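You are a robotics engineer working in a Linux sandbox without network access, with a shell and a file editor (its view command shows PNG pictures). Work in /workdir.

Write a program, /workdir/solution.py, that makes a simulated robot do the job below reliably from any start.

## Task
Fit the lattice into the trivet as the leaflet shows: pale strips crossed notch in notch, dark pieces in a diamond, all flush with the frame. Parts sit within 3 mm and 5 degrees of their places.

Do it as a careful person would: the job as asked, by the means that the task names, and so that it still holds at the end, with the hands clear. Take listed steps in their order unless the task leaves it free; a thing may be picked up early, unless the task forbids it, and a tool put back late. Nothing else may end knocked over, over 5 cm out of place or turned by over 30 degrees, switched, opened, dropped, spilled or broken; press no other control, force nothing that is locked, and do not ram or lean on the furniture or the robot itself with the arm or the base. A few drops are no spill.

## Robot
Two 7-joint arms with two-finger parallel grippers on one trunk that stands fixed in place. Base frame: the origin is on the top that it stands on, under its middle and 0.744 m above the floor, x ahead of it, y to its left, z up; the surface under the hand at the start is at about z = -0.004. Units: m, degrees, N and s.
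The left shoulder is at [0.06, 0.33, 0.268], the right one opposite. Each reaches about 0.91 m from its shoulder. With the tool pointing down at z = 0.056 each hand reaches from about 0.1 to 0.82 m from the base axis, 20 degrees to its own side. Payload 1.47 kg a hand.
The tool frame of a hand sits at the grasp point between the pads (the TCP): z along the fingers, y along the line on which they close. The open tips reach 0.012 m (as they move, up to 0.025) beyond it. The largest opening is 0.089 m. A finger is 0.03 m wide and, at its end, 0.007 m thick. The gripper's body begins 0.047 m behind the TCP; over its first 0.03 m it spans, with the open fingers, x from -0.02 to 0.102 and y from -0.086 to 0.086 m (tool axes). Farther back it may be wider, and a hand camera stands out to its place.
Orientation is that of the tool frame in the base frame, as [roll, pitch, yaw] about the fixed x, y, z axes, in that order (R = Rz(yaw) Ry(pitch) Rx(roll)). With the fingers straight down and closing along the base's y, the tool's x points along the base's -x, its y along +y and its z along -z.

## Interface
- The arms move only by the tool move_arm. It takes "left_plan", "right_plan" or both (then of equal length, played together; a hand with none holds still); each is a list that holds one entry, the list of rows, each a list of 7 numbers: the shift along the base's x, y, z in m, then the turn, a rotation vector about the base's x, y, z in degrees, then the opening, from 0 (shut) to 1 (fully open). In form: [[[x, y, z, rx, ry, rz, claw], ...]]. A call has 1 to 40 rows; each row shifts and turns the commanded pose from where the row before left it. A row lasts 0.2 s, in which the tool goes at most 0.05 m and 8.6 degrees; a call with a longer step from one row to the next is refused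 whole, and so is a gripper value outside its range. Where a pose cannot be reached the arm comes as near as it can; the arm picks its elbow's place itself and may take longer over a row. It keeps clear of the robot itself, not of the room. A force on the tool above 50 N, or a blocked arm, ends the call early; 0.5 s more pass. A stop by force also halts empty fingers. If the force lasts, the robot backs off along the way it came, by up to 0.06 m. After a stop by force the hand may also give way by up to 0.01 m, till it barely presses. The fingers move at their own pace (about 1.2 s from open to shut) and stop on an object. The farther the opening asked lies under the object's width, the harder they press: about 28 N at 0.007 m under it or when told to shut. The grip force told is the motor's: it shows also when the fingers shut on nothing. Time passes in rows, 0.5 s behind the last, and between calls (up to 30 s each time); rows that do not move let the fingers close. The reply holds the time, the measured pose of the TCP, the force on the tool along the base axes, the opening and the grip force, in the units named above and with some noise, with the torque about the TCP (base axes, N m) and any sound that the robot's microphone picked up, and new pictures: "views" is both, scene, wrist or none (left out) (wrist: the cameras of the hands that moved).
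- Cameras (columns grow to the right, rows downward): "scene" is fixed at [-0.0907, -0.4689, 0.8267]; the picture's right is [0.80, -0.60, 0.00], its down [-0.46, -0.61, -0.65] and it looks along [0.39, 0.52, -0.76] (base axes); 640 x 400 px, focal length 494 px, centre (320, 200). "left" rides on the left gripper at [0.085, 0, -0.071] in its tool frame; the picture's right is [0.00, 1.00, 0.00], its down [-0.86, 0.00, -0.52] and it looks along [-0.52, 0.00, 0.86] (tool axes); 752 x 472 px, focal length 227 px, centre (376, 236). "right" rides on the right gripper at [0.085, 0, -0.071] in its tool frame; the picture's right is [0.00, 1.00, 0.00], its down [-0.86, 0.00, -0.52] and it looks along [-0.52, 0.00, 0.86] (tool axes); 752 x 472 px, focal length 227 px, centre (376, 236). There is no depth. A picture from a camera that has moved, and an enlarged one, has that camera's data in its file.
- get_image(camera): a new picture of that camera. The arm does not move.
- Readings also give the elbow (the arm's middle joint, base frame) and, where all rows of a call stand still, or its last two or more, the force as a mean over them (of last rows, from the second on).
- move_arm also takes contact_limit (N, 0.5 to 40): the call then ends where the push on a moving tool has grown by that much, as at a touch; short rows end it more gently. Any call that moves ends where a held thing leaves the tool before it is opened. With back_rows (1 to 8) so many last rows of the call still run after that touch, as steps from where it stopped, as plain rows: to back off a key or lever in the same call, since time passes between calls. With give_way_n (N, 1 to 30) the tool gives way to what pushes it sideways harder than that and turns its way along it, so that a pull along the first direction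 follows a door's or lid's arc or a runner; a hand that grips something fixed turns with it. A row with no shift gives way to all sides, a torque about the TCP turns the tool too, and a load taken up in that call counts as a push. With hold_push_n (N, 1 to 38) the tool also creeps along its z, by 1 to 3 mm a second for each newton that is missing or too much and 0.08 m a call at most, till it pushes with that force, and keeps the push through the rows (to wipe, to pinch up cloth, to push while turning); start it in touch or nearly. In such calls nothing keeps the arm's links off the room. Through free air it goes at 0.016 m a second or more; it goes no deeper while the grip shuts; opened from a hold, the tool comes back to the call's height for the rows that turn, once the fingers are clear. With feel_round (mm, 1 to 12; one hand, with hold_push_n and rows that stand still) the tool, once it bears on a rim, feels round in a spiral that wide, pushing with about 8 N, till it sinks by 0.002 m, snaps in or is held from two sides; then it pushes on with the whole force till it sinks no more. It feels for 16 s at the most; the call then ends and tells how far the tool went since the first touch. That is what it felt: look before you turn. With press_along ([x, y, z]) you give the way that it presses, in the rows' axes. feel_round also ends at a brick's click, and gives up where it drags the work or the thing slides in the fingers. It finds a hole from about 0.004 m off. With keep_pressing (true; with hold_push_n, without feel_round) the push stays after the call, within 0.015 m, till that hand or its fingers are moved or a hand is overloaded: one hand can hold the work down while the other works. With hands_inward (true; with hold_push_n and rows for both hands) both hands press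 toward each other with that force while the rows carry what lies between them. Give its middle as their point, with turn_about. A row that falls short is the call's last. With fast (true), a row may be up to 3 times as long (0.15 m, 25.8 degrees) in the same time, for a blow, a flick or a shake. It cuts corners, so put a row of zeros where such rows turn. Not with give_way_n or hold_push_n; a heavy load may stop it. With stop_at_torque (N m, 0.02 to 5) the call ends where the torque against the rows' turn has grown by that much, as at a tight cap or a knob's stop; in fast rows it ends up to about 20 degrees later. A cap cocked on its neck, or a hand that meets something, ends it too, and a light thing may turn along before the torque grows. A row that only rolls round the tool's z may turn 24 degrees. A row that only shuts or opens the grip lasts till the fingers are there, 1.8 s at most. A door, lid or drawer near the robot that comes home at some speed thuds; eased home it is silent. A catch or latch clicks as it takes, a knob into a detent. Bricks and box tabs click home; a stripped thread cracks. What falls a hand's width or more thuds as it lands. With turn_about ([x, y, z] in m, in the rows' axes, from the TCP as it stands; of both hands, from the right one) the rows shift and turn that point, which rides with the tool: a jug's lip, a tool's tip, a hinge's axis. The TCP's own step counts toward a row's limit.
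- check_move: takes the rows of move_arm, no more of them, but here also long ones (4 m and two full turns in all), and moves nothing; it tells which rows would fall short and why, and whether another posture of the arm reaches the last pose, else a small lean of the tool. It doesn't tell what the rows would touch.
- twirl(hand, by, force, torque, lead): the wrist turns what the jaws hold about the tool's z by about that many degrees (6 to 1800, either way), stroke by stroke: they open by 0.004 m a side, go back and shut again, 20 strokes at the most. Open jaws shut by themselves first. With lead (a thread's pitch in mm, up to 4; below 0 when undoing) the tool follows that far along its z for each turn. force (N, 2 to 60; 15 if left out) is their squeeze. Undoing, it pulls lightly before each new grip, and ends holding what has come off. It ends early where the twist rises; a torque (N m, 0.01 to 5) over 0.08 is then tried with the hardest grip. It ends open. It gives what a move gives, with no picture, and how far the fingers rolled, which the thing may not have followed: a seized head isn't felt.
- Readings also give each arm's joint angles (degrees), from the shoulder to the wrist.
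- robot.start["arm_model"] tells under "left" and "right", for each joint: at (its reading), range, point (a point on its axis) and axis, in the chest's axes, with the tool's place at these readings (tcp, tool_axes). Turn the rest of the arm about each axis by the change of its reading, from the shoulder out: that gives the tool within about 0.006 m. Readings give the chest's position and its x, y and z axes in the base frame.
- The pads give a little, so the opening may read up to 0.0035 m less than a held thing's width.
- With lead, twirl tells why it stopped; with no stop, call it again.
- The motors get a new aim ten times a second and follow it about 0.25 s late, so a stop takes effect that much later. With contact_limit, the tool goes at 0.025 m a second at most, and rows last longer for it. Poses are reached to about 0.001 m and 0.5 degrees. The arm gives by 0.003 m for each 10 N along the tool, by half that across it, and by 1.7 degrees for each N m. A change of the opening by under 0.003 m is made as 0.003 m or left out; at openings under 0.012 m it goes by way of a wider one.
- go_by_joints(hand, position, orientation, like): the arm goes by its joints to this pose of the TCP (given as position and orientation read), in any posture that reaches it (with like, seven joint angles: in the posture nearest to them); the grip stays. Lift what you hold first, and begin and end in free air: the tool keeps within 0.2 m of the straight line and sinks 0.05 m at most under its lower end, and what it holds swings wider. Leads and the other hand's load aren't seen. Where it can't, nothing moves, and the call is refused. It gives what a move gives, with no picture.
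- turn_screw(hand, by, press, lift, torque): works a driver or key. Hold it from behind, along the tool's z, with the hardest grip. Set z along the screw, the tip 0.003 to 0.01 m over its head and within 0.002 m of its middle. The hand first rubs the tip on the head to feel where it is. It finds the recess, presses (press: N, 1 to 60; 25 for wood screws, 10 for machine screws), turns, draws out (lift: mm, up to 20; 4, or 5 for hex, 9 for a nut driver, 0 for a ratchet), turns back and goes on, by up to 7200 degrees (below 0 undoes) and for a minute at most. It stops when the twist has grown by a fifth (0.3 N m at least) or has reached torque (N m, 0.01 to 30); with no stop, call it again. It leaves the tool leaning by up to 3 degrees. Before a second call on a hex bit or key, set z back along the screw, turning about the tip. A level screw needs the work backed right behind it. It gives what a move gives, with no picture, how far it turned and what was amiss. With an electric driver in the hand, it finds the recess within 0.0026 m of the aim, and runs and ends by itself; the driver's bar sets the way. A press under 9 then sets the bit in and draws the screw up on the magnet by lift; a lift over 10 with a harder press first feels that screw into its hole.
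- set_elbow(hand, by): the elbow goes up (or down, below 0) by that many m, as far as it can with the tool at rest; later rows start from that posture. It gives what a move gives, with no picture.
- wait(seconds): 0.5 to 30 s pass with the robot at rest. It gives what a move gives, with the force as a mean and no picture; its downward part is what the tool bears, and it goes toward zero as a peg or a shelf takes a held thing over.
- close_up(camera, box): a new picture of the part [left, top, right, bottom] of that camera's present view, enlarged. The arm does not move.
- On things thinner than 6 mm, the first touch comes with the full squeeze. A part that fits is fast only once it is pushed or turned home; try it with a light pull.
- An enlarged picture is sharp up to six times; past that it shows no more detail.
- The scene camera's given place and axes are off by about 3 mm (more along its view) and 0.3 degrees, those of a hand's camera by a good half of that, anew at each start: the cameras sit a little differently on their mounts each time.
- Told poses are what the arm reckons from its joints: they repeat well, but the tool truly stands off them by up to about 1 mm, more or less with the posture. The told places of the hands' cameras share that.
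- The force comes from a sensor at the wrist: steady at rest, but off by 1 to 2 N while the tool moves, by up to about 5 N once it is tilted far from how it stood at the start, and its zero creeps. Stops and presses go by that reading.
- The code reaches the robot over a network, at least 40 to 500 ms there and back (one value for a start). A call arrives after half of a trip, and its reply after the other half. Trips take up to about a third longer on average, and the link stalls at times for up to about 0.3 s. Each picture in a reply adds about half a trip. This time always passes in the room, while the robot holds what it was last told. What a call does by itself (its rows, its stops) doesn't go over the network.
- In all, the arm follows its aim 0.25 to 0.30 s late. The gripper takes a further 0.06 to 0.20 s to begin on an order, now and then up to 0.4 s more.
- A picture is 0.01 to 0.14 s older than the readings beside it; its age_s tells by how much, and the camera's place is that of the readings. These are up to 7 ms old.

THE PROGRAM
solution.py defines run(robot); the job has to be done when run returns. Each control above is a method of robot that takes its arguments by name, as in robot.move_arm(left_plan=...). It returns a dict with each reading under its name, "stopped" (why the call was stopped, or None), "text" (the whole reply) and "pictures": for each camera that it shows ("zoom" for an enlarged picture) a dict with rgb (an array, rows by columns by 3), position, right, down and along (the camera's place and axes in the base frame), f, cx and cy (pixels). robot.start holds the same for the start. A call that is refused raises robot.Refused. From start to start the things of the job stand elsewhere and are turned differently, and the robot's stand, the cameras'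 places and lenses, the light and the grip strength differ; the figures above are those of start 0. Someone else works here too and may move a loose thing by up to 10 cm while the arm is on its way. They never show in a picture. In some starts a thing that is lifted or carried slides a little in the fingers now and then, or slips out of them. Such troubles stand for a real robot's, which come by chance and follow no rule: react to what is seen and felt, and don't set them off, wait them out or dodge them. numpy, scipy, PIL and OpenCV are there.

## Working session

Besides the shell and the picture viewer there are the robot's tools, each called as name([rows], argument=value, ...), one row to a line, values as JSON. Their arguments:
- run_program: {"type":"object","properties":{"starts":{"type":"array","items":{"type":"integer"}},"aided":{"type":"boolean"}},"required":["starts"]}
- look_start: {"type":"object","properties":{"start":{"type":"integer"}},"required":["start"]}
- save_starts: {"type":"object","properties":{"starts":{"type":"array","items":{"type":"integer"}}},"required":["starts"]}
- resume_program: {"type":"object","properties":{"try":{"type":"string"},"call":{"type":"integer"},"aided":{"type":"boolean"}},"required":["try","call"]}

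Start 0 reads:
t: 0.0
left_position: [0.4291, 0.1732, 0.2589]
left_orientation: [179.9, -0.1, -179.9]
left_contact_force: [0.0, 0.0, 0.0]
left_wrist_torque: [0.0, 0.0, 0.0]
left_grip_width: 0.0888
left_gripper_force: 0.1
left_joint angles: [73.9, -20.8, -45.0, 126.2, -15.6, 69.7, -143.5]
left_elbow: [0.0759, 0.407, 0.555]
right_position: [0.3825, -0.2606, 0.3071]
right_orientation: [180.0, 0.0, -180.0]
right_contact_force: [0.0, 0.0, 0.0]
right_wrist_torque: [0.0, 0.0, 0.0]
right_grip_width: 0.0888
right_gripper_force: 0.1
right_joint angles: [62.3, -39.1, -36.8, 130.2, -22.4, 83.4, -145.2]
right_elbow: [0.0169, -0.4792, 0.522]
chest position: [0.0001, -0.0, 0.2678]
chest axes: [[1.0, 0.0004, 0.0], [-0.0004, 1.0, 0.0], [0.0, 0.0, 1.0]]
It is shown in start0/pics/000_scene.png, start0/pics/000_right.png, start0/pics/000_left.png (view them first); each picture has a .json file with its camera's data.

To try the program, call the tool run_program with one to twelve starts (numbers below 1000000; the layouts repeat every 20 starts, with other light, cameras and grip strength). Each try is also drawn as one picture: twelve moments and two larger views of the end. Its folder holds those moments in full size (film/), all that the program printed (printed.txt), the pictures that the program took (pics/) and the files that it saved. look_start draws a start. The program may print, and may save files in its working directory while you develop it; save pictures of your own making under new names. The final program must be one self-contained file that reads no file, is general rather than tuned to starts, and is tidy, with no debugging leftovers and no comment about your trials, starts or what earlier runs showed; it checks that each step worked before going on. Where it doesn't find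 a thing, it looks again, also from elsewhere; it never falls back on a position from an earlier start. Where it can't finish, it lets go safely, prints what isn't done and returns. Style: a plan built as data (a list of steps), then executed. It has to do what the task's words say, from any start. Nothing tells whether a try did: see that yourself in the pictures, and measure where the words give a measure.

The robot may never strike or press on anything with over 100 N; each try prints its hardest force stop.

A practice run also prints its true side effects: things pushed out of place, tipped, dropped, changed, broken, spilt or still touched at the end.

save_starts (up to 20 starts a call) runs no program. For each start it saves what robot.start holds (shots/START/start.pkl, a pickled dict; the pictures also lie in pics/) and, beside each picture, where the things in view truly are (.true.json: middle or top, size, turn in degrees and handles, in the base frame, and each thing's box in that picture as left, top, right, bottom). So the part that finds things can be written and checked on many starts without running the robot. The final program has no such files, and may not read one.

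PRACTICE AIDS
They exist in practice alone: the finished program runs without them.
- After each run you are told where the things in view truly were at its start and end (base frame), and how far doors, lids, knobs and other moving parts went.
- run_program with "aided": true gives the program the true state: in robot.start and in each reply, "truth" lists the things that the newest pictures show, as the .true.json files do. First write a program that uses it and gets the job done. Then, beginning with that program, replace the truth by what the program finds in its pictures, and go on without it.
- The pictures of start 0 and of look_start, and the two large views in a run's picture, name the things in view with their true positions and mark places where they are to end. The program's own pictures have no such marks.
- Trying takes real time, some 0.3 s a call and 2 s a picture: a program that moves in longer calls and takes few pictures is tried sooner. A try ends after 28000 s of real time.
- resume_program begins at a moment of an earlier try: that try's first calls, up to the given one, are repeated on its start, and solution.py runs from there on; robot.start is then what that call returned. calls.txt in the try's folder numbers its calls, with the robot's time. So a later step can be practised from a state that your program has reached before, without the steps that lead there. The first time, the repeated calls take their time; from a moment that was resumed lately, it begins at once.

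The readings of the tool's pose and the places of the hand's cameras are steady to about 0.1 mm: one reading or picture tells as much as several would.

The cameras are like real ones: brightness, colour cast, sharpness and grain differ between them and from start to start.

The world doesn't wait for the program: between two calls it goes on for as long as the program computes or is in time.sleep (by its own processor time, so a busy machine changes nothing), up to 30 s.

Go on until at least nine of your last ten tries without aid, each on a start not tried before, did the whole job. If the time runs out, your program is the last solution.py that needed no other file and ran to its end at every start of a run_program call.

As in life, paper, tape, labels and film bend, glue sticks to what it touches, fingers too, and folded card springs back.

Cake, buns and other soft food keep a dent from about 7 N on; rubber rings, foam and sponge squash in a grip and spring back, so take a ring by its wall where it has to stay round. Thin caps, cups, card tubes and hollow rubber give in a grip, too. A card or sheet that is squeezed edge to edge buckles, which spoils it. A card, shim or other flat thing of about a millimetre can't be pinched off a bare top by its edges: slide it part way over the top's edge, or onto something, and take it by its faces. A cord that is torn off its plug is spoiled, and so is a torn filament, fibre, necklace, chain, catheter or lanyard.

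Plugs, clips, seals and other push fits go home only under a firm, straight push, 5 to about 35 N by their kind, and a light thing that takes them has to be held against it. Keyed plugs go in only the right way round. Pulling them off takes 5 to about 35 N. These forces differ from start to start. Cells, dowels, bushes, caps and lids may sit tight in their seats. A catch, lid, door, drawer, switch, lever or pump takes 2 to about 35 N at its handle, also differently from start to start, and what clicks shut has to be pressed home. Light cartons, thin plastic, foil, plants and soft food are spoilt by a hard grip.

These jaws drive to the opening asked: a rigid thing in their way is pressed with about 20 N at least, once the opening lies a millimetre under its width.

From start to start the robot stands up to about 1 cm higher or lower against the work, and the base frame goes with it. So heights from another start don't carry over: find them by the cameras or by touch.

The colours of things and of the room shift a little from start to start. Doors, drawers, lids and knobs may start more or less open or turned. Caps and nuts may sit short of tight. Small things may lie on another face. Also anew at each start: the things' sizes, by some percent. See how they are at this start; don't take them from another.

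```bash
cd /workdir; ls -laR . | head -50; cat start0/pics/*.json; nproc; python3 -V; pip list 2>/dev/null | head -50
```

```text
.:
total 16
drwxr-xr-x  4 agent agent 4096 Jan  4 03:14 .
drwxr-xr-x 22 root  root  4096 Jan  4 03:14 ..
drwxr-xr-x  2 agent agent 4096 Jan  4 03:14 pics
drwxr-xr-x  3 agent agent 4096 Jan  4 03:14 start0

./pics:
total 8
drwxr-xr-x 2 agent agent 4096 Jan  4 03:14 .
drwxr-xr-x 4 agent agent 4096 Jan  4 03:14 ..

./start0:
total 12
drwxr-xr-x 3 agent agent 4096 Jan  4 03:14 .
drwxr-xr-x 4 agent agent 4096 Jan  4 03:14 ..
drwxr-xr-x 2 agent agent 4096 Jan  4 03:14 pics

./start0/pics:
total 1452
drwxr-xr-x 2 agent agent   4096 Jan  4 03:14 .
drwxr-xr-x 3 agent agent   4096 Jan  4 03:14 ..
-rw-r--r-- 1 agent agent    193 Jan  1  1970 000_left.json
-rw-r--r-- 1 agent agent 489024 Jan  1  1970 000_left.png
-rw-r--r-- 1 agent agent    195 Jan  1  1970 000_right.json
-rw-r--r-- 1 agent agent 569811 Jan  1  1970 000_right.png
-rw-r--r-- 1 agent agent    200 Jan  1  1970 000_scene.json
-rw-r--r-- 1 agent agent 399235 Jan  1  1970 000_scene.png
{"position": [0.344, 0.1742, 0.329], "right": [-0.0024, 1.0, 0.0014], "down": [0.8561, 0.0014, 0.5168], "along": [0.5168, 0.0024, -0.8561], "f": 227.4, "cx": 376.0, "cy": 236.0, "age_s": 0.049}{"position": [0.2975, -0.2612, 0.3774], "right": [-0.0015, 1.0, 0.0013], "down": [0.8554, 0.0006, 0.5181], "along": [0.5181, 0.002, -0.8554], "f": 227.4, "cx": 376.0, "cy": 236.0, "age_s": 0.048}{"position": [-0.0907, -0.4689, 0.8267], "right": [0.7984, -0.6021, 0.0], "down": [-0.4563, -0.6051, -0.6524], "along": [0.3928, 0.5209, -0.7578], "f": 494.5, "cx": 320.0, "cy": 200.0, "age_s": 0.056}2
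Python 3.13.15
```

View /workdir/start0/pics/000_scene.png

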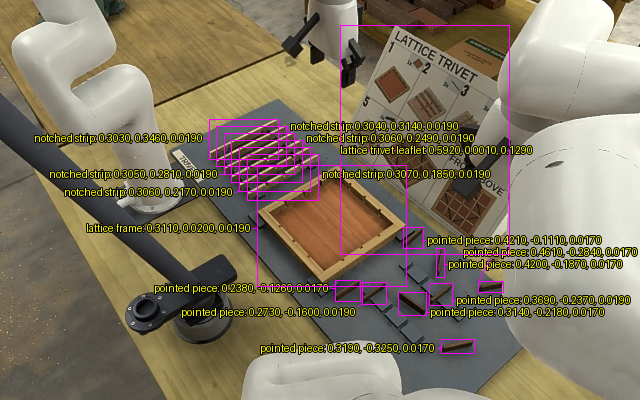

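View /workdir/start0/pics/000_right.png

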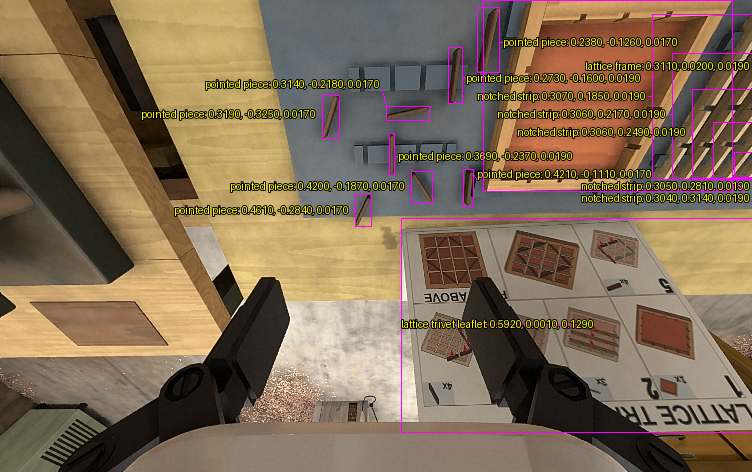

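View /workdir/start0/pics/000_left.png

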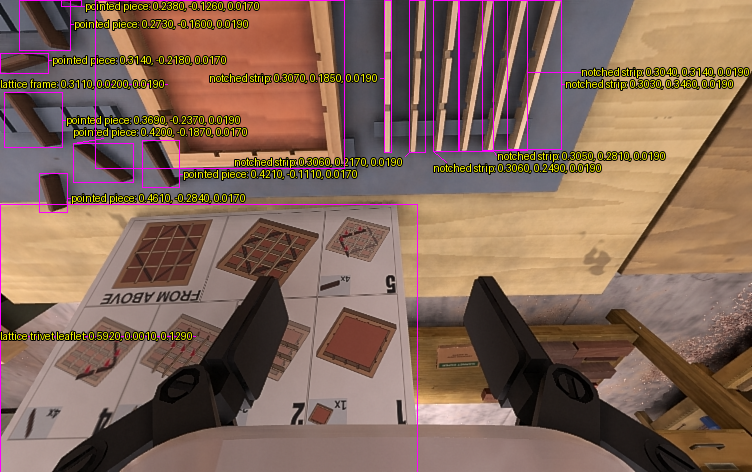

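save_starts(starts=[0,1,2,3,4,5,6,7,8,9,10,11,12,13,14,15,16,17,18,19])

```text
shots/0: start.pkl, pics/000_scene.true.json, pics/000_right.true.json, pics/000_left.true.json
shots/1: start.pkl, pics/000_scene.true.json, pics/000_right.true.json, pics/000_left.true.json
shots/2: start.pkl, pics/000_scene.true.json, pics/000_right.true.json, pics/000_left.true.json
shots/3: start.pkl, pics/000_scene.true.json, pics/000_right.true.json, pics/000_left.true.json
shots/4: start.pkl, pics/000_scene.true.json, pics/000_right.true.json, pics/000_left.true.json
shots/5: start.pkl, pics/000_scene.true.json, pics/000_right.true.json, pics/000_left.true.json
shots/6: start.pkl, pics/000_scene.true.json, pics/000_right.true.json, pics/000_left.true.json
shots/7: start.pkl, pics/000_scene.true.json, pics/000_right.true.json, pics/000_left.true.json
shots/8: start.pkl, pics/000_scene.true.json, pics/000_right.true.json, pics/000_left.true.json
shots/9: start.pkl, pics/000_scene.true.json, pics/000_right.true.json, pics/000_left.true.json
shots/10: start.pkl, pics/000_scene.true.json, pics/000_right.true.json, pics/000_left.true.json
shots/11: start.pkl, pics/000_scene.true.json, pics/000_right.true.json, pics/000_left.true.json
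shots/12: start.pkl, pics/000_scene.true.json, pics/000_right.true.json, pics/000_left.true.json
shots/13: start.pkl, pics/000_scene.true.json, pics/000_right.true.json, pics/000_left.true.json
shots/14: start.pkl, pics/000_scene.true.json, pics/000_right.true.json, pics/000_left.true.json
shots/15: start.pkl, pics/000_scene.true.json, pics/000_right.true.json, pics/000_left.true.json
shots/16: start.pkl, pics/000_scene.true.json, pics/000_right.true.json, pics/000_left.true.json
shots/17: start.pkl, pics/000_scene.true.json, pics/000_right.true.json, pics/000_left.true.json
shots/18: start.pkl, pics/000_scene.true.json, pics/000_right.true.json, pics/000_left.true.json
shots/19: start.pkl, pics/000_scene.true.json, pics/000_right.true.json, pics/000_left.true.json
```

```bash
cd /workdir; ls -R shots/0; cat shots/0/pics/000_scene.true.json; echo; python3 -c "
import pickle
s=pickle.load(open('shots/0/start.pkl','rb'))
for k,v in s.items():
    if k=='pictures':
        for c,p in v.items(): print(c,{a:(b if a!='rgb' else b.shape) for a,b in p.items()})
    else: print(k,v)
"
```

```text
shots/0:
pics
start.pkl

shots/0/pics:
000_left.json
000_left.png
000_left.true.json
000_right.json
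000_right.png
000_right.true.json
000_scene.json
000_scene.png
000_scene.true.json
{"time_s": 0.0, "things": [{"name": "notched strip", "centre": [0.307, 0.185, 0.019], "size": [0.192, 0.006, 0.019], "yaw": 1.0, "tilt": 0, "foot_top_z": [0.009, 0.028], "box": [247, 154, 318, 200]}, {"name": "notched strip", "centre": [0.305, 0.281, 0.019], "size": [0.192, 0.006, 0.019], "yaw": 1.0, "tilt": 180, "foot_top_z": [0.009, 0.028], "box": [224, 133, 294, 174]}, {"name": "notched strip", "centre": [0.306, 0.217, 0.019], "size": [0.192, 0.006, 0.019], "yaw": 1.0, "tilt": 0, "foot_top_z": [0.009, 0.028], "box": [239, 147, 310, 191]}, {"name": "notched strip", "centre": [0.304, 0.314, 0.019], "size": [0.192, 0.006, 0.019], "yaw": 1.0, "tilt": 180, "foot_top_z": [0.009, 0.028], "box": [216, 126, 286, 166]}, {"name": "notched strip", "centre": [0.306, 0.249, 0.019], "size": [0.192, 0.006, 0.019], "yaw": 1.0, "tilt": 0, "foot_top_z": [0.009, 0.028], "box": [231, 140, 302, 182]}, {"name": "notched strip", "centre": [0.303, 0.346, 0.019], "size": [0.192, 0.006, 0.019], "yaw": 1.0, "tilt": 180, "foot_top_z": [0.009, 0.028], "box": [209, 119, 278, 159]}, {"name": "pointed piece", "centre": [0.273, -0.16, 0.019], "size": [0.058, 0.006, 0.019], "yaw": 1.0, "tilt": 0, "foot_top_z": [0.009, 0.028], "box": [362, 282, 386, 304]}, {"name": "pointed piece", "centre": [0.238, -0.126, 0.017], "size": [0.058, 0.006, 0.019], "yaw": -1.0, "tilt": 0, "foot_top_z": [0.007, 0.026], "box": [335, 280, 360, 301]}, {"name": "pointed piece", "centre": [0.314, -0.218, 0.017], "size": [0.058, 0.006, 0.019], "yaw": -79.0, "tilt": 0, "foot_top_z": [0.007, 0.026], "box": [398, 292, 426, 315]}, {"name": "pointed piece", "centre": [0.319, -0.325, 0.017], "size": [0.058, 0.006, 0.019], "yaw": 156.0, "tilt": 0, "foot_top_z":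 [0.007, 0.026], "box": [441, 339, 474, 353]}, {"name": "pointed piece", "centre": [0.421, -0.111, 0.017], "size": [0.058, 0.006, 0.019], "yaw": -174.0, "tilt": 0, "foot_top_z": [0.007, 0.026], "box": [403, 227, 423, 248]}, {"name": "pointed piece", "centre": [0.42, -0.187, 0.017], "size": [0.058, 0.006, 0.019], "yaw": -144.0, "tilt": 0, "foot_top_z": [0.007, 0.026], "box": [436, 248, 444, 277]}, {"name": "pointed piece", "centre": [0.369, -0.237, 0.019], "size": [0.058, 0.006, 0.019], "yaw": 1.0, "tilt": 0, "foot_top_z": [0.009, 0.028], "box": [429, 283, 452, 305]}, {"name": "pointed piece", "centre": [0.461, -0.284, 0.017], "size": [0.058, 0.006, 0.019], "yaw": -24.0, "tilt": 0, "foot_top_z": [0.007, 0.026], "box": [478, 281, 503, 292]}, {"name": "lattice trivet leaflet", "centre": [0.592, 0.001, 0.129], "size": [0.42, 0.193, 0.265], "yaw": -87.0, "tilt": 0, "foot_top_z": [-0.004, 0.261], "box": [340, 25, 509, 254]}, {"name": "lattice frame", "centre": [0.311, 0.02, 0.019], "size": [0.217, 0.217, 0.024], "yaw": -89.0, "tilt": 0, "foot_top_z": [0.007, 0.031], "box": [257, 165, 406, 286]}]}
stopped None
text t: 0.0
left_position: [0.4291, 0.1732, 0.2589]
left_orientation: [179.9, -0.1, -179.9]
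left_contact_force: [0.0, 0.0, 0.0]
left_wrist_torque: [0.0, 0.0, 0.0]
left_grip_width: 0.0888
left_gripper_force: 0.1
left_joint angles: [73.9, -20.8, -45.0, 126.2, -15.6, 69.7, -143.5]
left_elbow: [0.0759, 0.407, 0.555]
right_position: [0.3825, -0.2606, 0.3071]
right_orientation: [180.0, 0.0, -180.0]
right_contact_force: [0.0, 0.0, 0.0]
right_wrist_torque: [0.0, 0.0, 0.0]
right_grip_width: 0.0888
right_gripper_force: 0.1
right_joint angles: [62.3, -39.1, -36.8, 130.2, -22.4, 83.4, -145.2]
right_elbow: [0.0169, -0.4792, 0.522]
chest position: [0.0001, -0.0, 0.2678]
chest axes: [[1.0, 0.0004, 0.0], [-0.0004, 1.0, 0.0], [0.0, 0.0, 1.0]]
t 0.0
left_position [0.4291, 0.1732, 0.2589]
left_orientation [179.9, -0.1, -179.9]
left_contact_force [0.0, 0.0, 0.0]
left_wrist_torque [0.0, 0.0, 0.0]
left_grip_width 0.0888
left_gripper_force 0.1
left_joint angles [73.9, -20.8, -45.0, 126.2, -15.6, 69.7, -143.5]
left_elbow [0.0759, 0.407, 0.555]
right_position [0.3825, -0.2606, 0.3071]
right_orientation [180.0, 0.0, -180.0]
right_contact_force [0.0, 0.0, 0.0]
right_wrist_torque [0.0, 0.0, 0.0]
right_grip_width 0.0888
right_gripper_force 0.1
right_joint angles [62.3, -39.1, -36.8, 130.2, -22.4, 83.4, -145.2]
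right_elbow [0.0169, -0.4792, 0.522]
chest position [0.0001, -0.0, 0.2678]
chest axes [[1.0, 0.0004, 0.0], [-0.0004, 1.0, 0.0], [0.0, 0.0, 1.0]]
scene {'position': array([-0.0907, -0.4689,  0.8267]), 'right': array([ 0.7984, -0.6021,  0.    ]), 'down': array([-0.4563, -0.6051, -0.6524]), 'along': array([ 0.3928,  0.5209, -0.7578]), 'f': 494.5, 'cx': 320.0, 'cy': 200.0, 'age_s': 0.056, 'rgb': (400, 640, 3)}
right {'position': array([ 0.2975, -0.2612,  0.3774]), 'right': array([-0.0015,  1.    ,  0.0013]), 'down': array([8.554e-01, 6.000e-04, 5.181e-01]), 'along': array([ 0.5181,  0.002 , -0.8554]), 'f': 227.4, 'cx': 376.0, 'cy': 236.0, 'age_s': 0.048, 'rgb': (472, 752, 3)}
left {'position': array([0.344 , 0.1742, 0.329 ]), 'right': array([-0.0024,  1.    ,  0.0014]), 'down': array([0.8561, 0.0014, 0.5168]), 'along': array([ 0.5168,  0.0024, -0.8561]), 'f': 227.4, 'cx': 376.0, 'cy': 236.0, 'age_s': 0.049, 'rgb': (472, 752, 3)}
arm_model {'left': {'at': [73.94, -20.82, -45.04, 126.16, -15.58, 69.66, -143.52], 'range': [[-175.0, 175.0], [-116.0, 118.0], [-175.0, 175.0], [-3.0, 181.0], [-175.0, 175.0], [-95.0, 178.0], [-175.0, 175.0]], 'point': [[0.06, 0.33, 0.0], [0.06, 0.33, 0.0], [0.0312, 0.4301, 0.2739], [0.0765, 0.407, 0.2871], [0.3682, 0.2179, 0.2376], [0.3682, 0.2179, 0.2376], [0.4293, 0.1729, 0.1405]], 'axis': [[0.0, 0.0, -1.0], [0.961, 0.2766, 0.0], [0.0983, -0.3415, -0.9347], [0.4962, 0.831, -0.2514], [-0.7545, 0.556, 0.3488], [0.5933, 0.805, 0.0002], [0.001, -0.001, 1.0]], 'slides': [False, False, False, False, False, False, False], 'tcp': [0.4291, 0.173, -0.0093], 'tool_axes': [[-1.0, -0.0015, 0.001], [-0.0015, 1.0, 0.001], [-0.001, 0.001, -1.0]]}, 'right': {'at': [62.28, -39.13, -36.79, 130.19, -22.36, 83.37, -145.16], 'range': [[-175.0, 175.0], [-116.0, 118.0],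 [-175.0, 175.0], [-3.0, 181.0], [-175.0, 175.0], [-95.0, 178.0], [-175.0, 175.0]], 'point': [[0.06, -0.33, 0.0], [0.06, -0.33, 0.0], [-0.026, -0.4937, 0.2273], [0.017, -0.4795, 0.2538], [0.3198, -0.3045, 0.2858], [0.3198, -0.3045, 0.2858], [0.3822, -0.261, 0.1889]], 'axis': [[0.0, 0.0, 1.0], [-0.8852, 0.4651, 0.0], [-0.2936, -0.5587, 0.7757], [-0.4928, 0.7837, 0.378], [0.8152, 0.5678, -0.1145], [-0.5715, 0.8206, 0.0002], [0.0006, 0.0006, -1.0]], 'slides': [False, False, False, False, False, False, False], 'tcp': [0.3823, -0.2609, 0.0391], 'tool_axes': [[-1.0, -0.0003, -0.0006], [-0.0003, 1.0, 0.0006], [0.0006, 0.0006, -1.0]]}}
```

View /workdir/shots/0/pics/000_scene.png

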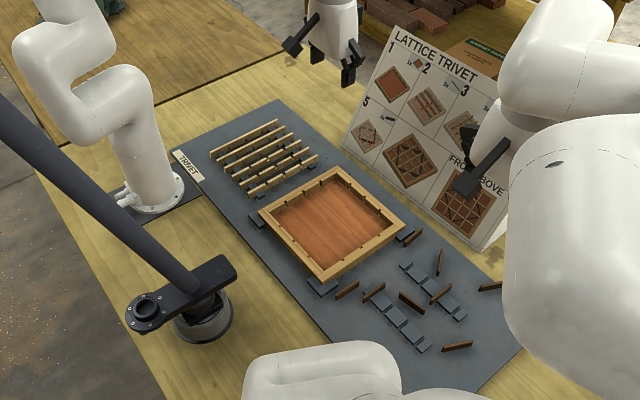

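```bash
cd /workdir; python3 -c "
from PIL import Image
for part in range(2):
    W=Image.new('RGB',(640*3,400*4))
    for i in range(10):
        W.paste(Image.open(f'shots/{i+10*part}/pics/000_scene.png'),((i%3)*640,(i//3)*400))
    W.save(f'/tmp/m{part}.png')
import json,pickle
for i in range(20):
    t=json.load(open(f'shots/{i}/pics/000_scene.true.json'))
    s=pickle.load(open(f'shots/{i}/start.pkl','rb'))
    print('---',i,s['left_position'],s['right_position'],s['pictures']['scene']['position'],s['pictures']['scene']['f'],s['pictures']['left']['f'],s['pictures']['right']['f'])
    if i<6:
      for o in t['things']: print('  ',o['name'][:9],o['centre'],o['size'],o['yaw'],o['tilt'],o['foot_top_z'])
    else:
      for o in t['things']:
        if 'latt' in o['name']: print('  ',o['name'][:9],o['centre'],o['size'],o['yaw'],o['tilt'],o['foot_top_z'])
"
```

```text
--- 0 [0.4291, 0.1732, 0.2589] [0.3825, -0.2606, 0.3071] [-0.0907 -0.4689  0.8267] 494.5 227.4 227.4
   notched s [0.307, 0.185, 0.019] [0.192, 0.006, 0.019] 1.0 0 [0.009, 0.028]
   notched s [0.305, 0.281, 0.019] [0.192, 0.006, 0.019] 1.0 180 [0.009, 0.028]
   notched s [0.306, 0.217, 0.019] [0.192, 0.006, 0.019] 1.0 0 [0.009, 0.028]
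   notched s [0.304, 0.314, 0.019] [0.192, 0.006, 0.019] 1.0 180 [0.009, 0.028]
   notched s [0.306, 0.249, 0.019] [0.192, 0.006, 0.019] 1.0 0 [0.009, 0.028]
   notched s [0.303, 0.346, 0.019] [0.192, 0.006, 0.019] 1.0 180 [0.009, 0.028]
   pointed p [0.273, -0.16, 0.019] [0.058, 0.006, 0.019] 1.0 0 [0.009, 0.028]
   pointed p [0.238, -0.126, 0.017] [0.058, 0.006, 0.019] -1.0 0 [0.007, 0.026]
   pointed p [0.314, -0.218, 0.017] [0.058, 0.006, 0.019] -79.0 0 [0.007, 0.026]
   pointed p [0.319, -0.325, 0.017] [0.058, 0.006, 0.019] 156.0 0 [0.007, 0.026]
   pointed p [0.421, -0.111, 0.017] [0.058, 0.006, 0.019] -174.0 0 [0.007, 0.026]
   pointed p [0.42, -0.187, 0.017] [0.058, 0.006, 0.019] -144.0 0 [0.007, 0.026]
   pointed p [0.369, -0.237, 0.019] [0.058, 0.006, 0.019] 1.0 0 [0.009, 0.028]
   pointed p [0.461, -0.284, 0.017] [0.058, 0.006, 0.019] -24.0 0 [0.007, 0.026]
   lattice t [0.592, 0.001, 0.129] [0.42, 0.193, 0.265] -87.0 0 [-0.004, 0.261]
   lattice f [0.311, 0.02, 0.019] [0.217, 0.217, 0.024] -89.0 0 [0.007, 0.031]
--- 1 [0.3786, 0.0986, 0.3411] [0.402, -0.2296, 0.3065] [0.1734 0.7178 0.642 ] 473.7 227.4 227.4
   notched s [0.336, 0.171, 0.02] [0.19, 0.006, 0.019] -6.0 0 [0.01, 0.029]
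   notched s [0.346, 0.266, 0.02] [0.19, 0.006, 0.019] -6.0 180 [0.01, 0.029]
   notched s [0.33, 0.142, 0.018] [0.19, 0.006, 0.019] 180.0 0 [0.009, 0.027]
   notched s [0.349, 0.297, 0.02] [0.19, 0.006, 0.019] -6.0 180 [0.01, 0.029]
   notched s [0.342, 0.234, 0.02] [0.19, 0.006, 0.019] -6.0 0 [0.01, 0.029]
   notched s [0.352, 0.329, 0.02] [0.19, 0.006, 0.019] -6.0 180 [0.01, 0.029]
   pointed p [0.255, -0.13, 0.018] [0.057, 0.006, 0.019] 165.0 0 [0.009, 0.027]
   pointed p [0.421, -0.218, 0.018] [0.057, 0.006, 0.019] 103.0 0 [0.009, 0.027]
   pointed p [0.412, -0.32, 0.018] [0.057, 0.006, 0.019] 49.0 0 [0.009, 0.027]
   pointed p [0.422, -0.271, 0.018] [0.057, 0.006, 0.019] -172.0 0 [0.009, 0.027]
   pointed p [0.307, -0.161, 0.018] [0.057, 0.006, 0.019] -105.0 0 [0.009, 0.027]
   pointed p [0.435, -0.152, 0.018] [0.057, 0.006, 0.019] 111.0 0 [0.009, 0.027]
   pointed p [0.225, -0.356, 0.018] [0.057, 0.006, 0.019] 71.0 0 [0.009, 0.027]
   pointed p [0.343, -0.372, 0.018] [0.057, 0.006, 0.019] 149.0 0 [0.009, 0.027]
   lattice f [0.319, 0.008, 0.02] [0.215, 0.215, 0.023] -96.0 0 [0.009, 0.032]
   lattice t [0.605, 0.01, 0.13] [0.42, 0.193, 0.265] -95.0 0 [-0.003, 0.263]
--- 2 [0.3879, 0.0552, 0.3272] [0.3775, -0.268, 0.3043] [0.1356 0.7512 0.4788] 472.0 227.4 227.4
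   notched s [0.39, 0.16, 0.017] [0.188, 0.006, 0.019] 2.0 1 [0.007, 0.028]
   notched s [0.344, 0.253, 0.018] [0.188, 0.006, 0.019] 2.0 180 [0.008, 0.027]
   notched s [0.27, 0.121, 0.016] [0.188, 0.006, 0.019] 4.0 0 [0.007, 0.025]
   notched s [0.343, 0.284, 0.018] [0.188, 0.006, 0.019] 2.0 180 [0.008, 0.027]
   notched s [0.345, 0.221, 0.018] [0.188, 0.006, 0.019] 2.0 0 [0.008, 0.027]
   notched s [0.342, 0.316, 0.018] [0.188, 0.006, 0.019] 2.0 180 [0.008, 0.027]
   pointed p [0.388, -0.135, 0.016] [0.057, 0.006, 0.019] -179.0 0 [0.007, 0.025]
   pointed p [0.452, -0.203, 0.016] [0.057, 0.006, 0.019] -12.0 0 [0.007, 0.025]
   pointed p [0.494, -0.323, 0.016] [0.057, 0.006, 0.019] 162.0 0 [0.007, 0.025]
   pointed p [0.347, -0.345, 0.016] [0.057, 0.006, 0.019] 171.0 0 [0.007, 0.025]
   pointed p [0.368, -0.199, 0.016] [0.057, 0.006, 0.019] -81.0 0 [0.007, 0.025]
   pointed p [0.487, 0.002, 0.016] [0.057, 0.006, 0.019] -79.0 0 [0.007, 0.025]
   pointed p [0.412, -0.36, 0.016] [0.057, 0.006, 0.019] 119.0 0 [0.007, 0.025]
   pointed p [0.489, -0.253, 0.016] [0.057, 0.006, 0.019] 179.0 0 [0.007, 0.025]
   lattice f [0.353, -0.003, 0.018] [0.213, 0.213, 0.023] -88.0 0 [0.007, 0.03]
   blue jig  [0.353, -0.003, 0.007] [0.814, 0.315, 0.022] -88.0 0 [-0.005, 0.018]
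--- 3 [0.4149, 0.2054, 0.2873] [0.3471, -0.1818, 0.3377] [-0.0662  0.3943  0.8527] 463.8 227.4 227.4
   notched s [0.356, 0.197, 0.022] [0.197, 0.006, 0.019] 6.0 0 [0.012, 0.031]
   notched s [0.345, 0.296, 0.022] [0.197, 0.006, 0.019] 6.0 180 [0.012, 0.031]
   notched s [0.353, 0.23, 0.022] [0.197, 0.006, 0.019] 6.0 0 [0.012, 0.031]
   notched s [0.342, 0.328, 0.022] [0.197, 0.006, 0.019] 6.0 180 [0.012, 0.031]
   notched s [0.349, 0.263, 0.022] [0.197, 0.006, 0.019] 6.0 0 [0.012, 0.031]
   notched s [0.338, 0.361, 0.022] [0.197, 0.006, 0.019] 6.0 180 [0.012, 0.031]
   pointed p [0.517, -0.154, 0.02] [0.06, 0.006, 0.019] 108.0 0 [0.01, 0.029]
   pointed p [0.316, -0.144, 0.02] [0.06, 0.006, 0.019] 126.0 0 [0.01, 0.029]
   pointed p [0.471, -0.338, 0.02] [0.06, 0.006, 0.019] 166.0 0 [0.01, 0.029]
   pointed p [0.392, -0.293, 0.02] [0.06, 0.006, 0.019] 111.0 0 [0.01, 0.029]
   pointed p [0.385, -0.118, 0.02] [0.06, 0.006, 0.019] -38.0 0 [0.01, 0.029]
   pointed p [0.473, -0.146, 0.02] [0.06, 0.006, 0.019] 92.0 0 [0.01, 0.029]
   pointed p [0.428, -0.199, 0.02] [0.06, 0.006, 0.019] -76.0 0 [0.01, 0.029]
   pointed p [0.488, -0.232, 0.02] [0.06, 0.006, 0.019] -100.0 0 [0.01, 0.029]
   lattice f [0.375, 0.029, 0.022] [0.223, 0.223, 0.024] -84.0 0 [0.01, 0.034]
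   blue jig  [0.375, 0.029, 0.01] [0.853, 0.33, 0.023] -84.0 0 [-0.002, 0.022]
--- 4 [0.4464, 0.209, 0.2883] [0.4378, -0.1501, 0.2986] [0.089  0.0345 1.0326] 549.5 227.4 227.4
   notched s [0.355, 0.236, 0.019] [0.203, 0.006, 0.02] 6.0 0 [0.009, 0.029]
   notched s [0.344, 0.338, 0.019] [0.203, 0.006, 0.02] 6.0 180 [0.009, 0.029]
   notched s [0.351, 0.27, 0.019] [0.203, 0.006, 0.02] 6.0 0 [0.009, 0.029]
   notched s [0.34, 0.371, 0.019] [0.203, 0.006, 0.02] 6.0 180 [0.009, 0.029]
   notched s [0.348, 0.304, 0.019] [0.203, 0.006, 0.02] 6.0 0 [0.009, 0.029]
   notched s [0.336, 0.405, 0.019] [0.203, 0.006, 0.02] 6.0 180 [0.009, 0.029]
   pointed p [0.492, -0.124, 0.01] [0.061, 0.006, 0.02] 55.0 90 [0.007, 0.013]
   pointed p [0.314, -0.156, 0.015] [0.061, 0.006, 0.02] -5.0 92 [0.007, 0.024]
   pointed p [0.472, -0.312, 0.017] [0.061, 0.006, 0.02] 22.0 0 [0.007, 0.027]
   pointed p [0.535, -0.256, 0.017] [0.061, 0.006, 0.02] -125.0 0 [0.007, 0.027]
   pointed p [0.528, -0.14, 0.01] [0.061, 0.006, 0.02] 38.0 90 [0.007, 0.013]
   pointed p [0.455, -0.162, 0.019] [0.061, 0.006, 0.02] 6.0 0 [0.009, 0.029]
   pointed p [0.384, -0.331, 0.017] [0.061, 0.006, 0.02] -70.0 0 [0.007, 0.027]
   pointed p [0.444, -0.248, 0.019] [0.061, 0.006, 0.02] 7.0 3 [0.007, 0.031]
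   lattice f [0.374, 0.062, 0.02] [0.23, 0.23, 0.025] -84.0 0 [0.007, 0.032]
   lattice t [0.661, 0.094, 0.128] [0.42, 0.193, 0.265] -84.0 0 [-0.005, 0.261]
--- 5 [0.3961, 0.2394, 0.3123] [0.3719, -0.1214, 0.3458] [-0.1054  0.0313  1.3588] 549.5 227.4 227.4
   notched s [0.334, 0.275, 0.015] [0.196, 0.006, 0.019] 3.0 0 [0.005, 0.024]
   notched s [0.329, 0.374, 0.015] [0.196, 0.006, 0.019] 3.0 180 [0.005, 0.024]
   notched s [0.366, 0.245, 0.013] [0.196, 0.006, 0.019] -177.0 0 [0.003, 0.023]
   notched s [0.328, 0.406, 0.015] [0.196, 0.006, 0.019] 3.0 180 [0.005, 0.024]
   notched s [0.331, 0.341, 0.015] [0.196, 0.006, 0.019] 3.0 0 [0.005, 0.024]
   notched s [0.326, 0.439, 0.015] [0.196, 0.006, 0.019] 3.0 180 [0.005, 0.024]
   pointed p [0.307, -0.078, 0.015] [0.059, 0.006, 0.019] 3.0 0 [0.005, 0.024]
   pointed p [0.309, -0.119, 0.015] [0.059, 0.006, 0.019] 3.0 0 [0.005, 0.024]
   pointed p [0.31, -0.159, 0.015] [0.059, 0.006, 0.019] 3.0 0 [0.005, 0.024]
   pointed p [0.303, -0.232, 0.013] [0.059, 0.006, 0.019] 144.0 0 [0.003, 0.023]
   pointed p [0.403, -0.036, 0.013] [0.059, 0.006, 0.019] 167.0 0 [0.003, 0.023]
   pointed p [0.32, -0.023, 0.013] [0.059, 0.006, 0.019] -178.0 0 [0.003, 0.023]
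   pointed p [0.324, -0.281, 0.013] [0.059, 0.006, 0.019] 9.0 0 [0.003, 0.023]
   pointed p [0.472, -0.242, 0.013] [0.059, 0.006, 0.019] 66.0 0 [0.003, 0.023]
   lattice f [0.342, 0.107, 0.015] [0.222, 0.222, 0.024] -87.0 0 [0.003, 0.027]
   lattice t [0.624, 0.123, 0.124] [0.42, 0.193, 0.265] -87.0 0 [-0.008, 0.257]
--- 6 [0.3732, 0.1186, 0.3048] [0.4417, -0.2409, 0.3009] [-0.0437 -0.3815  0.9105] 459.2 227.4 227.4
   lattice f [0.384, 0.004, 0.02] [0.22, 0.22, 0.024] -95.0 0 [0.008, 0.032]
--- 7 [0.3884, 0.047, 0.3191] [0.4374, -0.4681, 0.3003] [ 0.003  -0.7328  0.6804] 468.0 227.4 227.4
   lattice f [0.363, -0.082, 0.019] [0.222, 0.222, 0.024] -92.0 0 [0.007, 0.031]
--- 8 [0.5334, 0.067, 0.2691] [0.2769, -0.6668, 0.3036] [ 0.0617 -0.2295  1.1549] 549.5 227.4 227.4
   lattice t [0.66, -0.055, 0.133] [0.42, 0.193, 0.265] -96.0 0 [0.0, 0.265]
--- 9 [0.3704, 0.1272, 0.3223] [0.3721, -0.2753, 0.3185] [0.119  0.6975 0.6348] 448.9 227.4 227.4
   lattice f [0.382, -0.002, 0.015] [0.225, 0.225, 0.024] -92.0 0 [0.003, 0.027]
--- 10 [0.3486, 0.1783, 0.3437] [0.435, -0.1573, 0.2609] [0.0189 0.1776 0.9819] 451.2 227.4 227.4
   lattice t [0.591, 0.073, 0.123] [0.42, 0.193, 0.265] -82.0 0 [-0.01, 0.255]
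   lattice f [0.318, 0.044, 0.013] [0.213, 0.213, 0.023] -83.0 0 [0.001, 0.024]
--- 11 [0.4471, 0.1214, 0.2845] [0.3504, -0.1741, 0.3402] [0.0984 0.7026 0.6591] 426.4 227.4 227.4
   lattice t [0.632, 0.045, 0.13] [0.42, 0.193, 0.265] -87.0 0 [-0.002, 0.263]
   lattice f [0.355, 0.028, 0.021] [0.215, 0.215, 0.023] -86.0 0 [0.009, 0.032]
--- 12 [0.3849, 0.0712, 0.2941] [0.4472, -0.2913, 0.2616] [ 0.1584 -0.036   1.046 ] 536.4 227.4 227.4
   lattice f [0.372, -0.035, 0.019] [0.224, 0.224, 0.024] -96.0 0 [0.007, 0.031]
--- 13 [0.3775, 0.1063, 0.3574] [0.3803, -0.2643, 0.3368] [ 0.0345 -0.0189  1.0245] 549.5 227.4 227.4
   lattice f [0.349, 0.004, 0.024] [0.229, 0.229, 0.025] -85.0 0 [0.011, 0.036]
--- 14 [0.4071, 0.2187, 0.254] [0.3734, -0.1188, 0.2972] [-0.0272  0.1849  1.0171] 549.5 227.4 227.4
   lattice f [0.346, 0.072, 0.021] [0.23, 0.23, 0.025] -90.0 0 [0.009, 0.034]
--- 15 [0.4411, 0.1398, 0.259] [0.3971, -0.2382, 0.2695] [0.115  0.0482 1.0282] 549.5 227.4 227.4
   lattice f [0.376, 0.02, 0.022] [0.217, 0.217, 0.024] -87.0 0 [0.01, 0.034]
--- 16 [0.3644, 0.1441, 0.3499] [0.4577, -0.2475, 0.2571] [ 0.0617 -0.1341  1.0171] 549.5 227.4 227.4
   lattice f [0.363, 0.012, 0.023] [0.224, 0.224, 0.024] -84.0 0 [0.011, 0.035]
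--- 17 [0.4168, 0.2001, 0.2888] [0.3569, -0.1613, 0.3399] [-0.0233  0.7956  0.3168] 532.6 227.4 227.4
   lattice t [0.601, 0.079, 0.125] [0.42, 0.193, 0.265] -90.0 0 [-0.007, 0.258]
   lattice f [0.322, 0.012, 0.016] [0.217, 0.217, 0.024] -89.0 0 [0.004, 0.028]
--- 18 [0.4272, 0.1775, 0.2539] [0.3462, -0.1832, 0.3525] [-0.1258 -0.0685  1.3388] 549.5 227.4 227.4
   lattice t [0.612, 0.032, 0.13] [0.42, 0.193, 0.265] -88.0 0 [-0.003, 0.262]
   lattice f [0.329, 0.021, 0.021] [0.222, 0.222, 0.024] -89.0 0 [0.009, 0.033]
--- 19 [0.5277, -0.004, 0.2418] [0.4325, -0.4916, 0.2692] [0.0178 0.0582 0.9928] 524.4 227.4 227.4
   lattice t [0.595, -0.068, 0.123] [0.42, 0.193, 0.265] -89.0 0 [-0.01, 0.256]
   lattice f [0.307, -0.072, 0.013] [0.217, 0.217, 0.024] -89.0 0 [0.002, 0.025]
```

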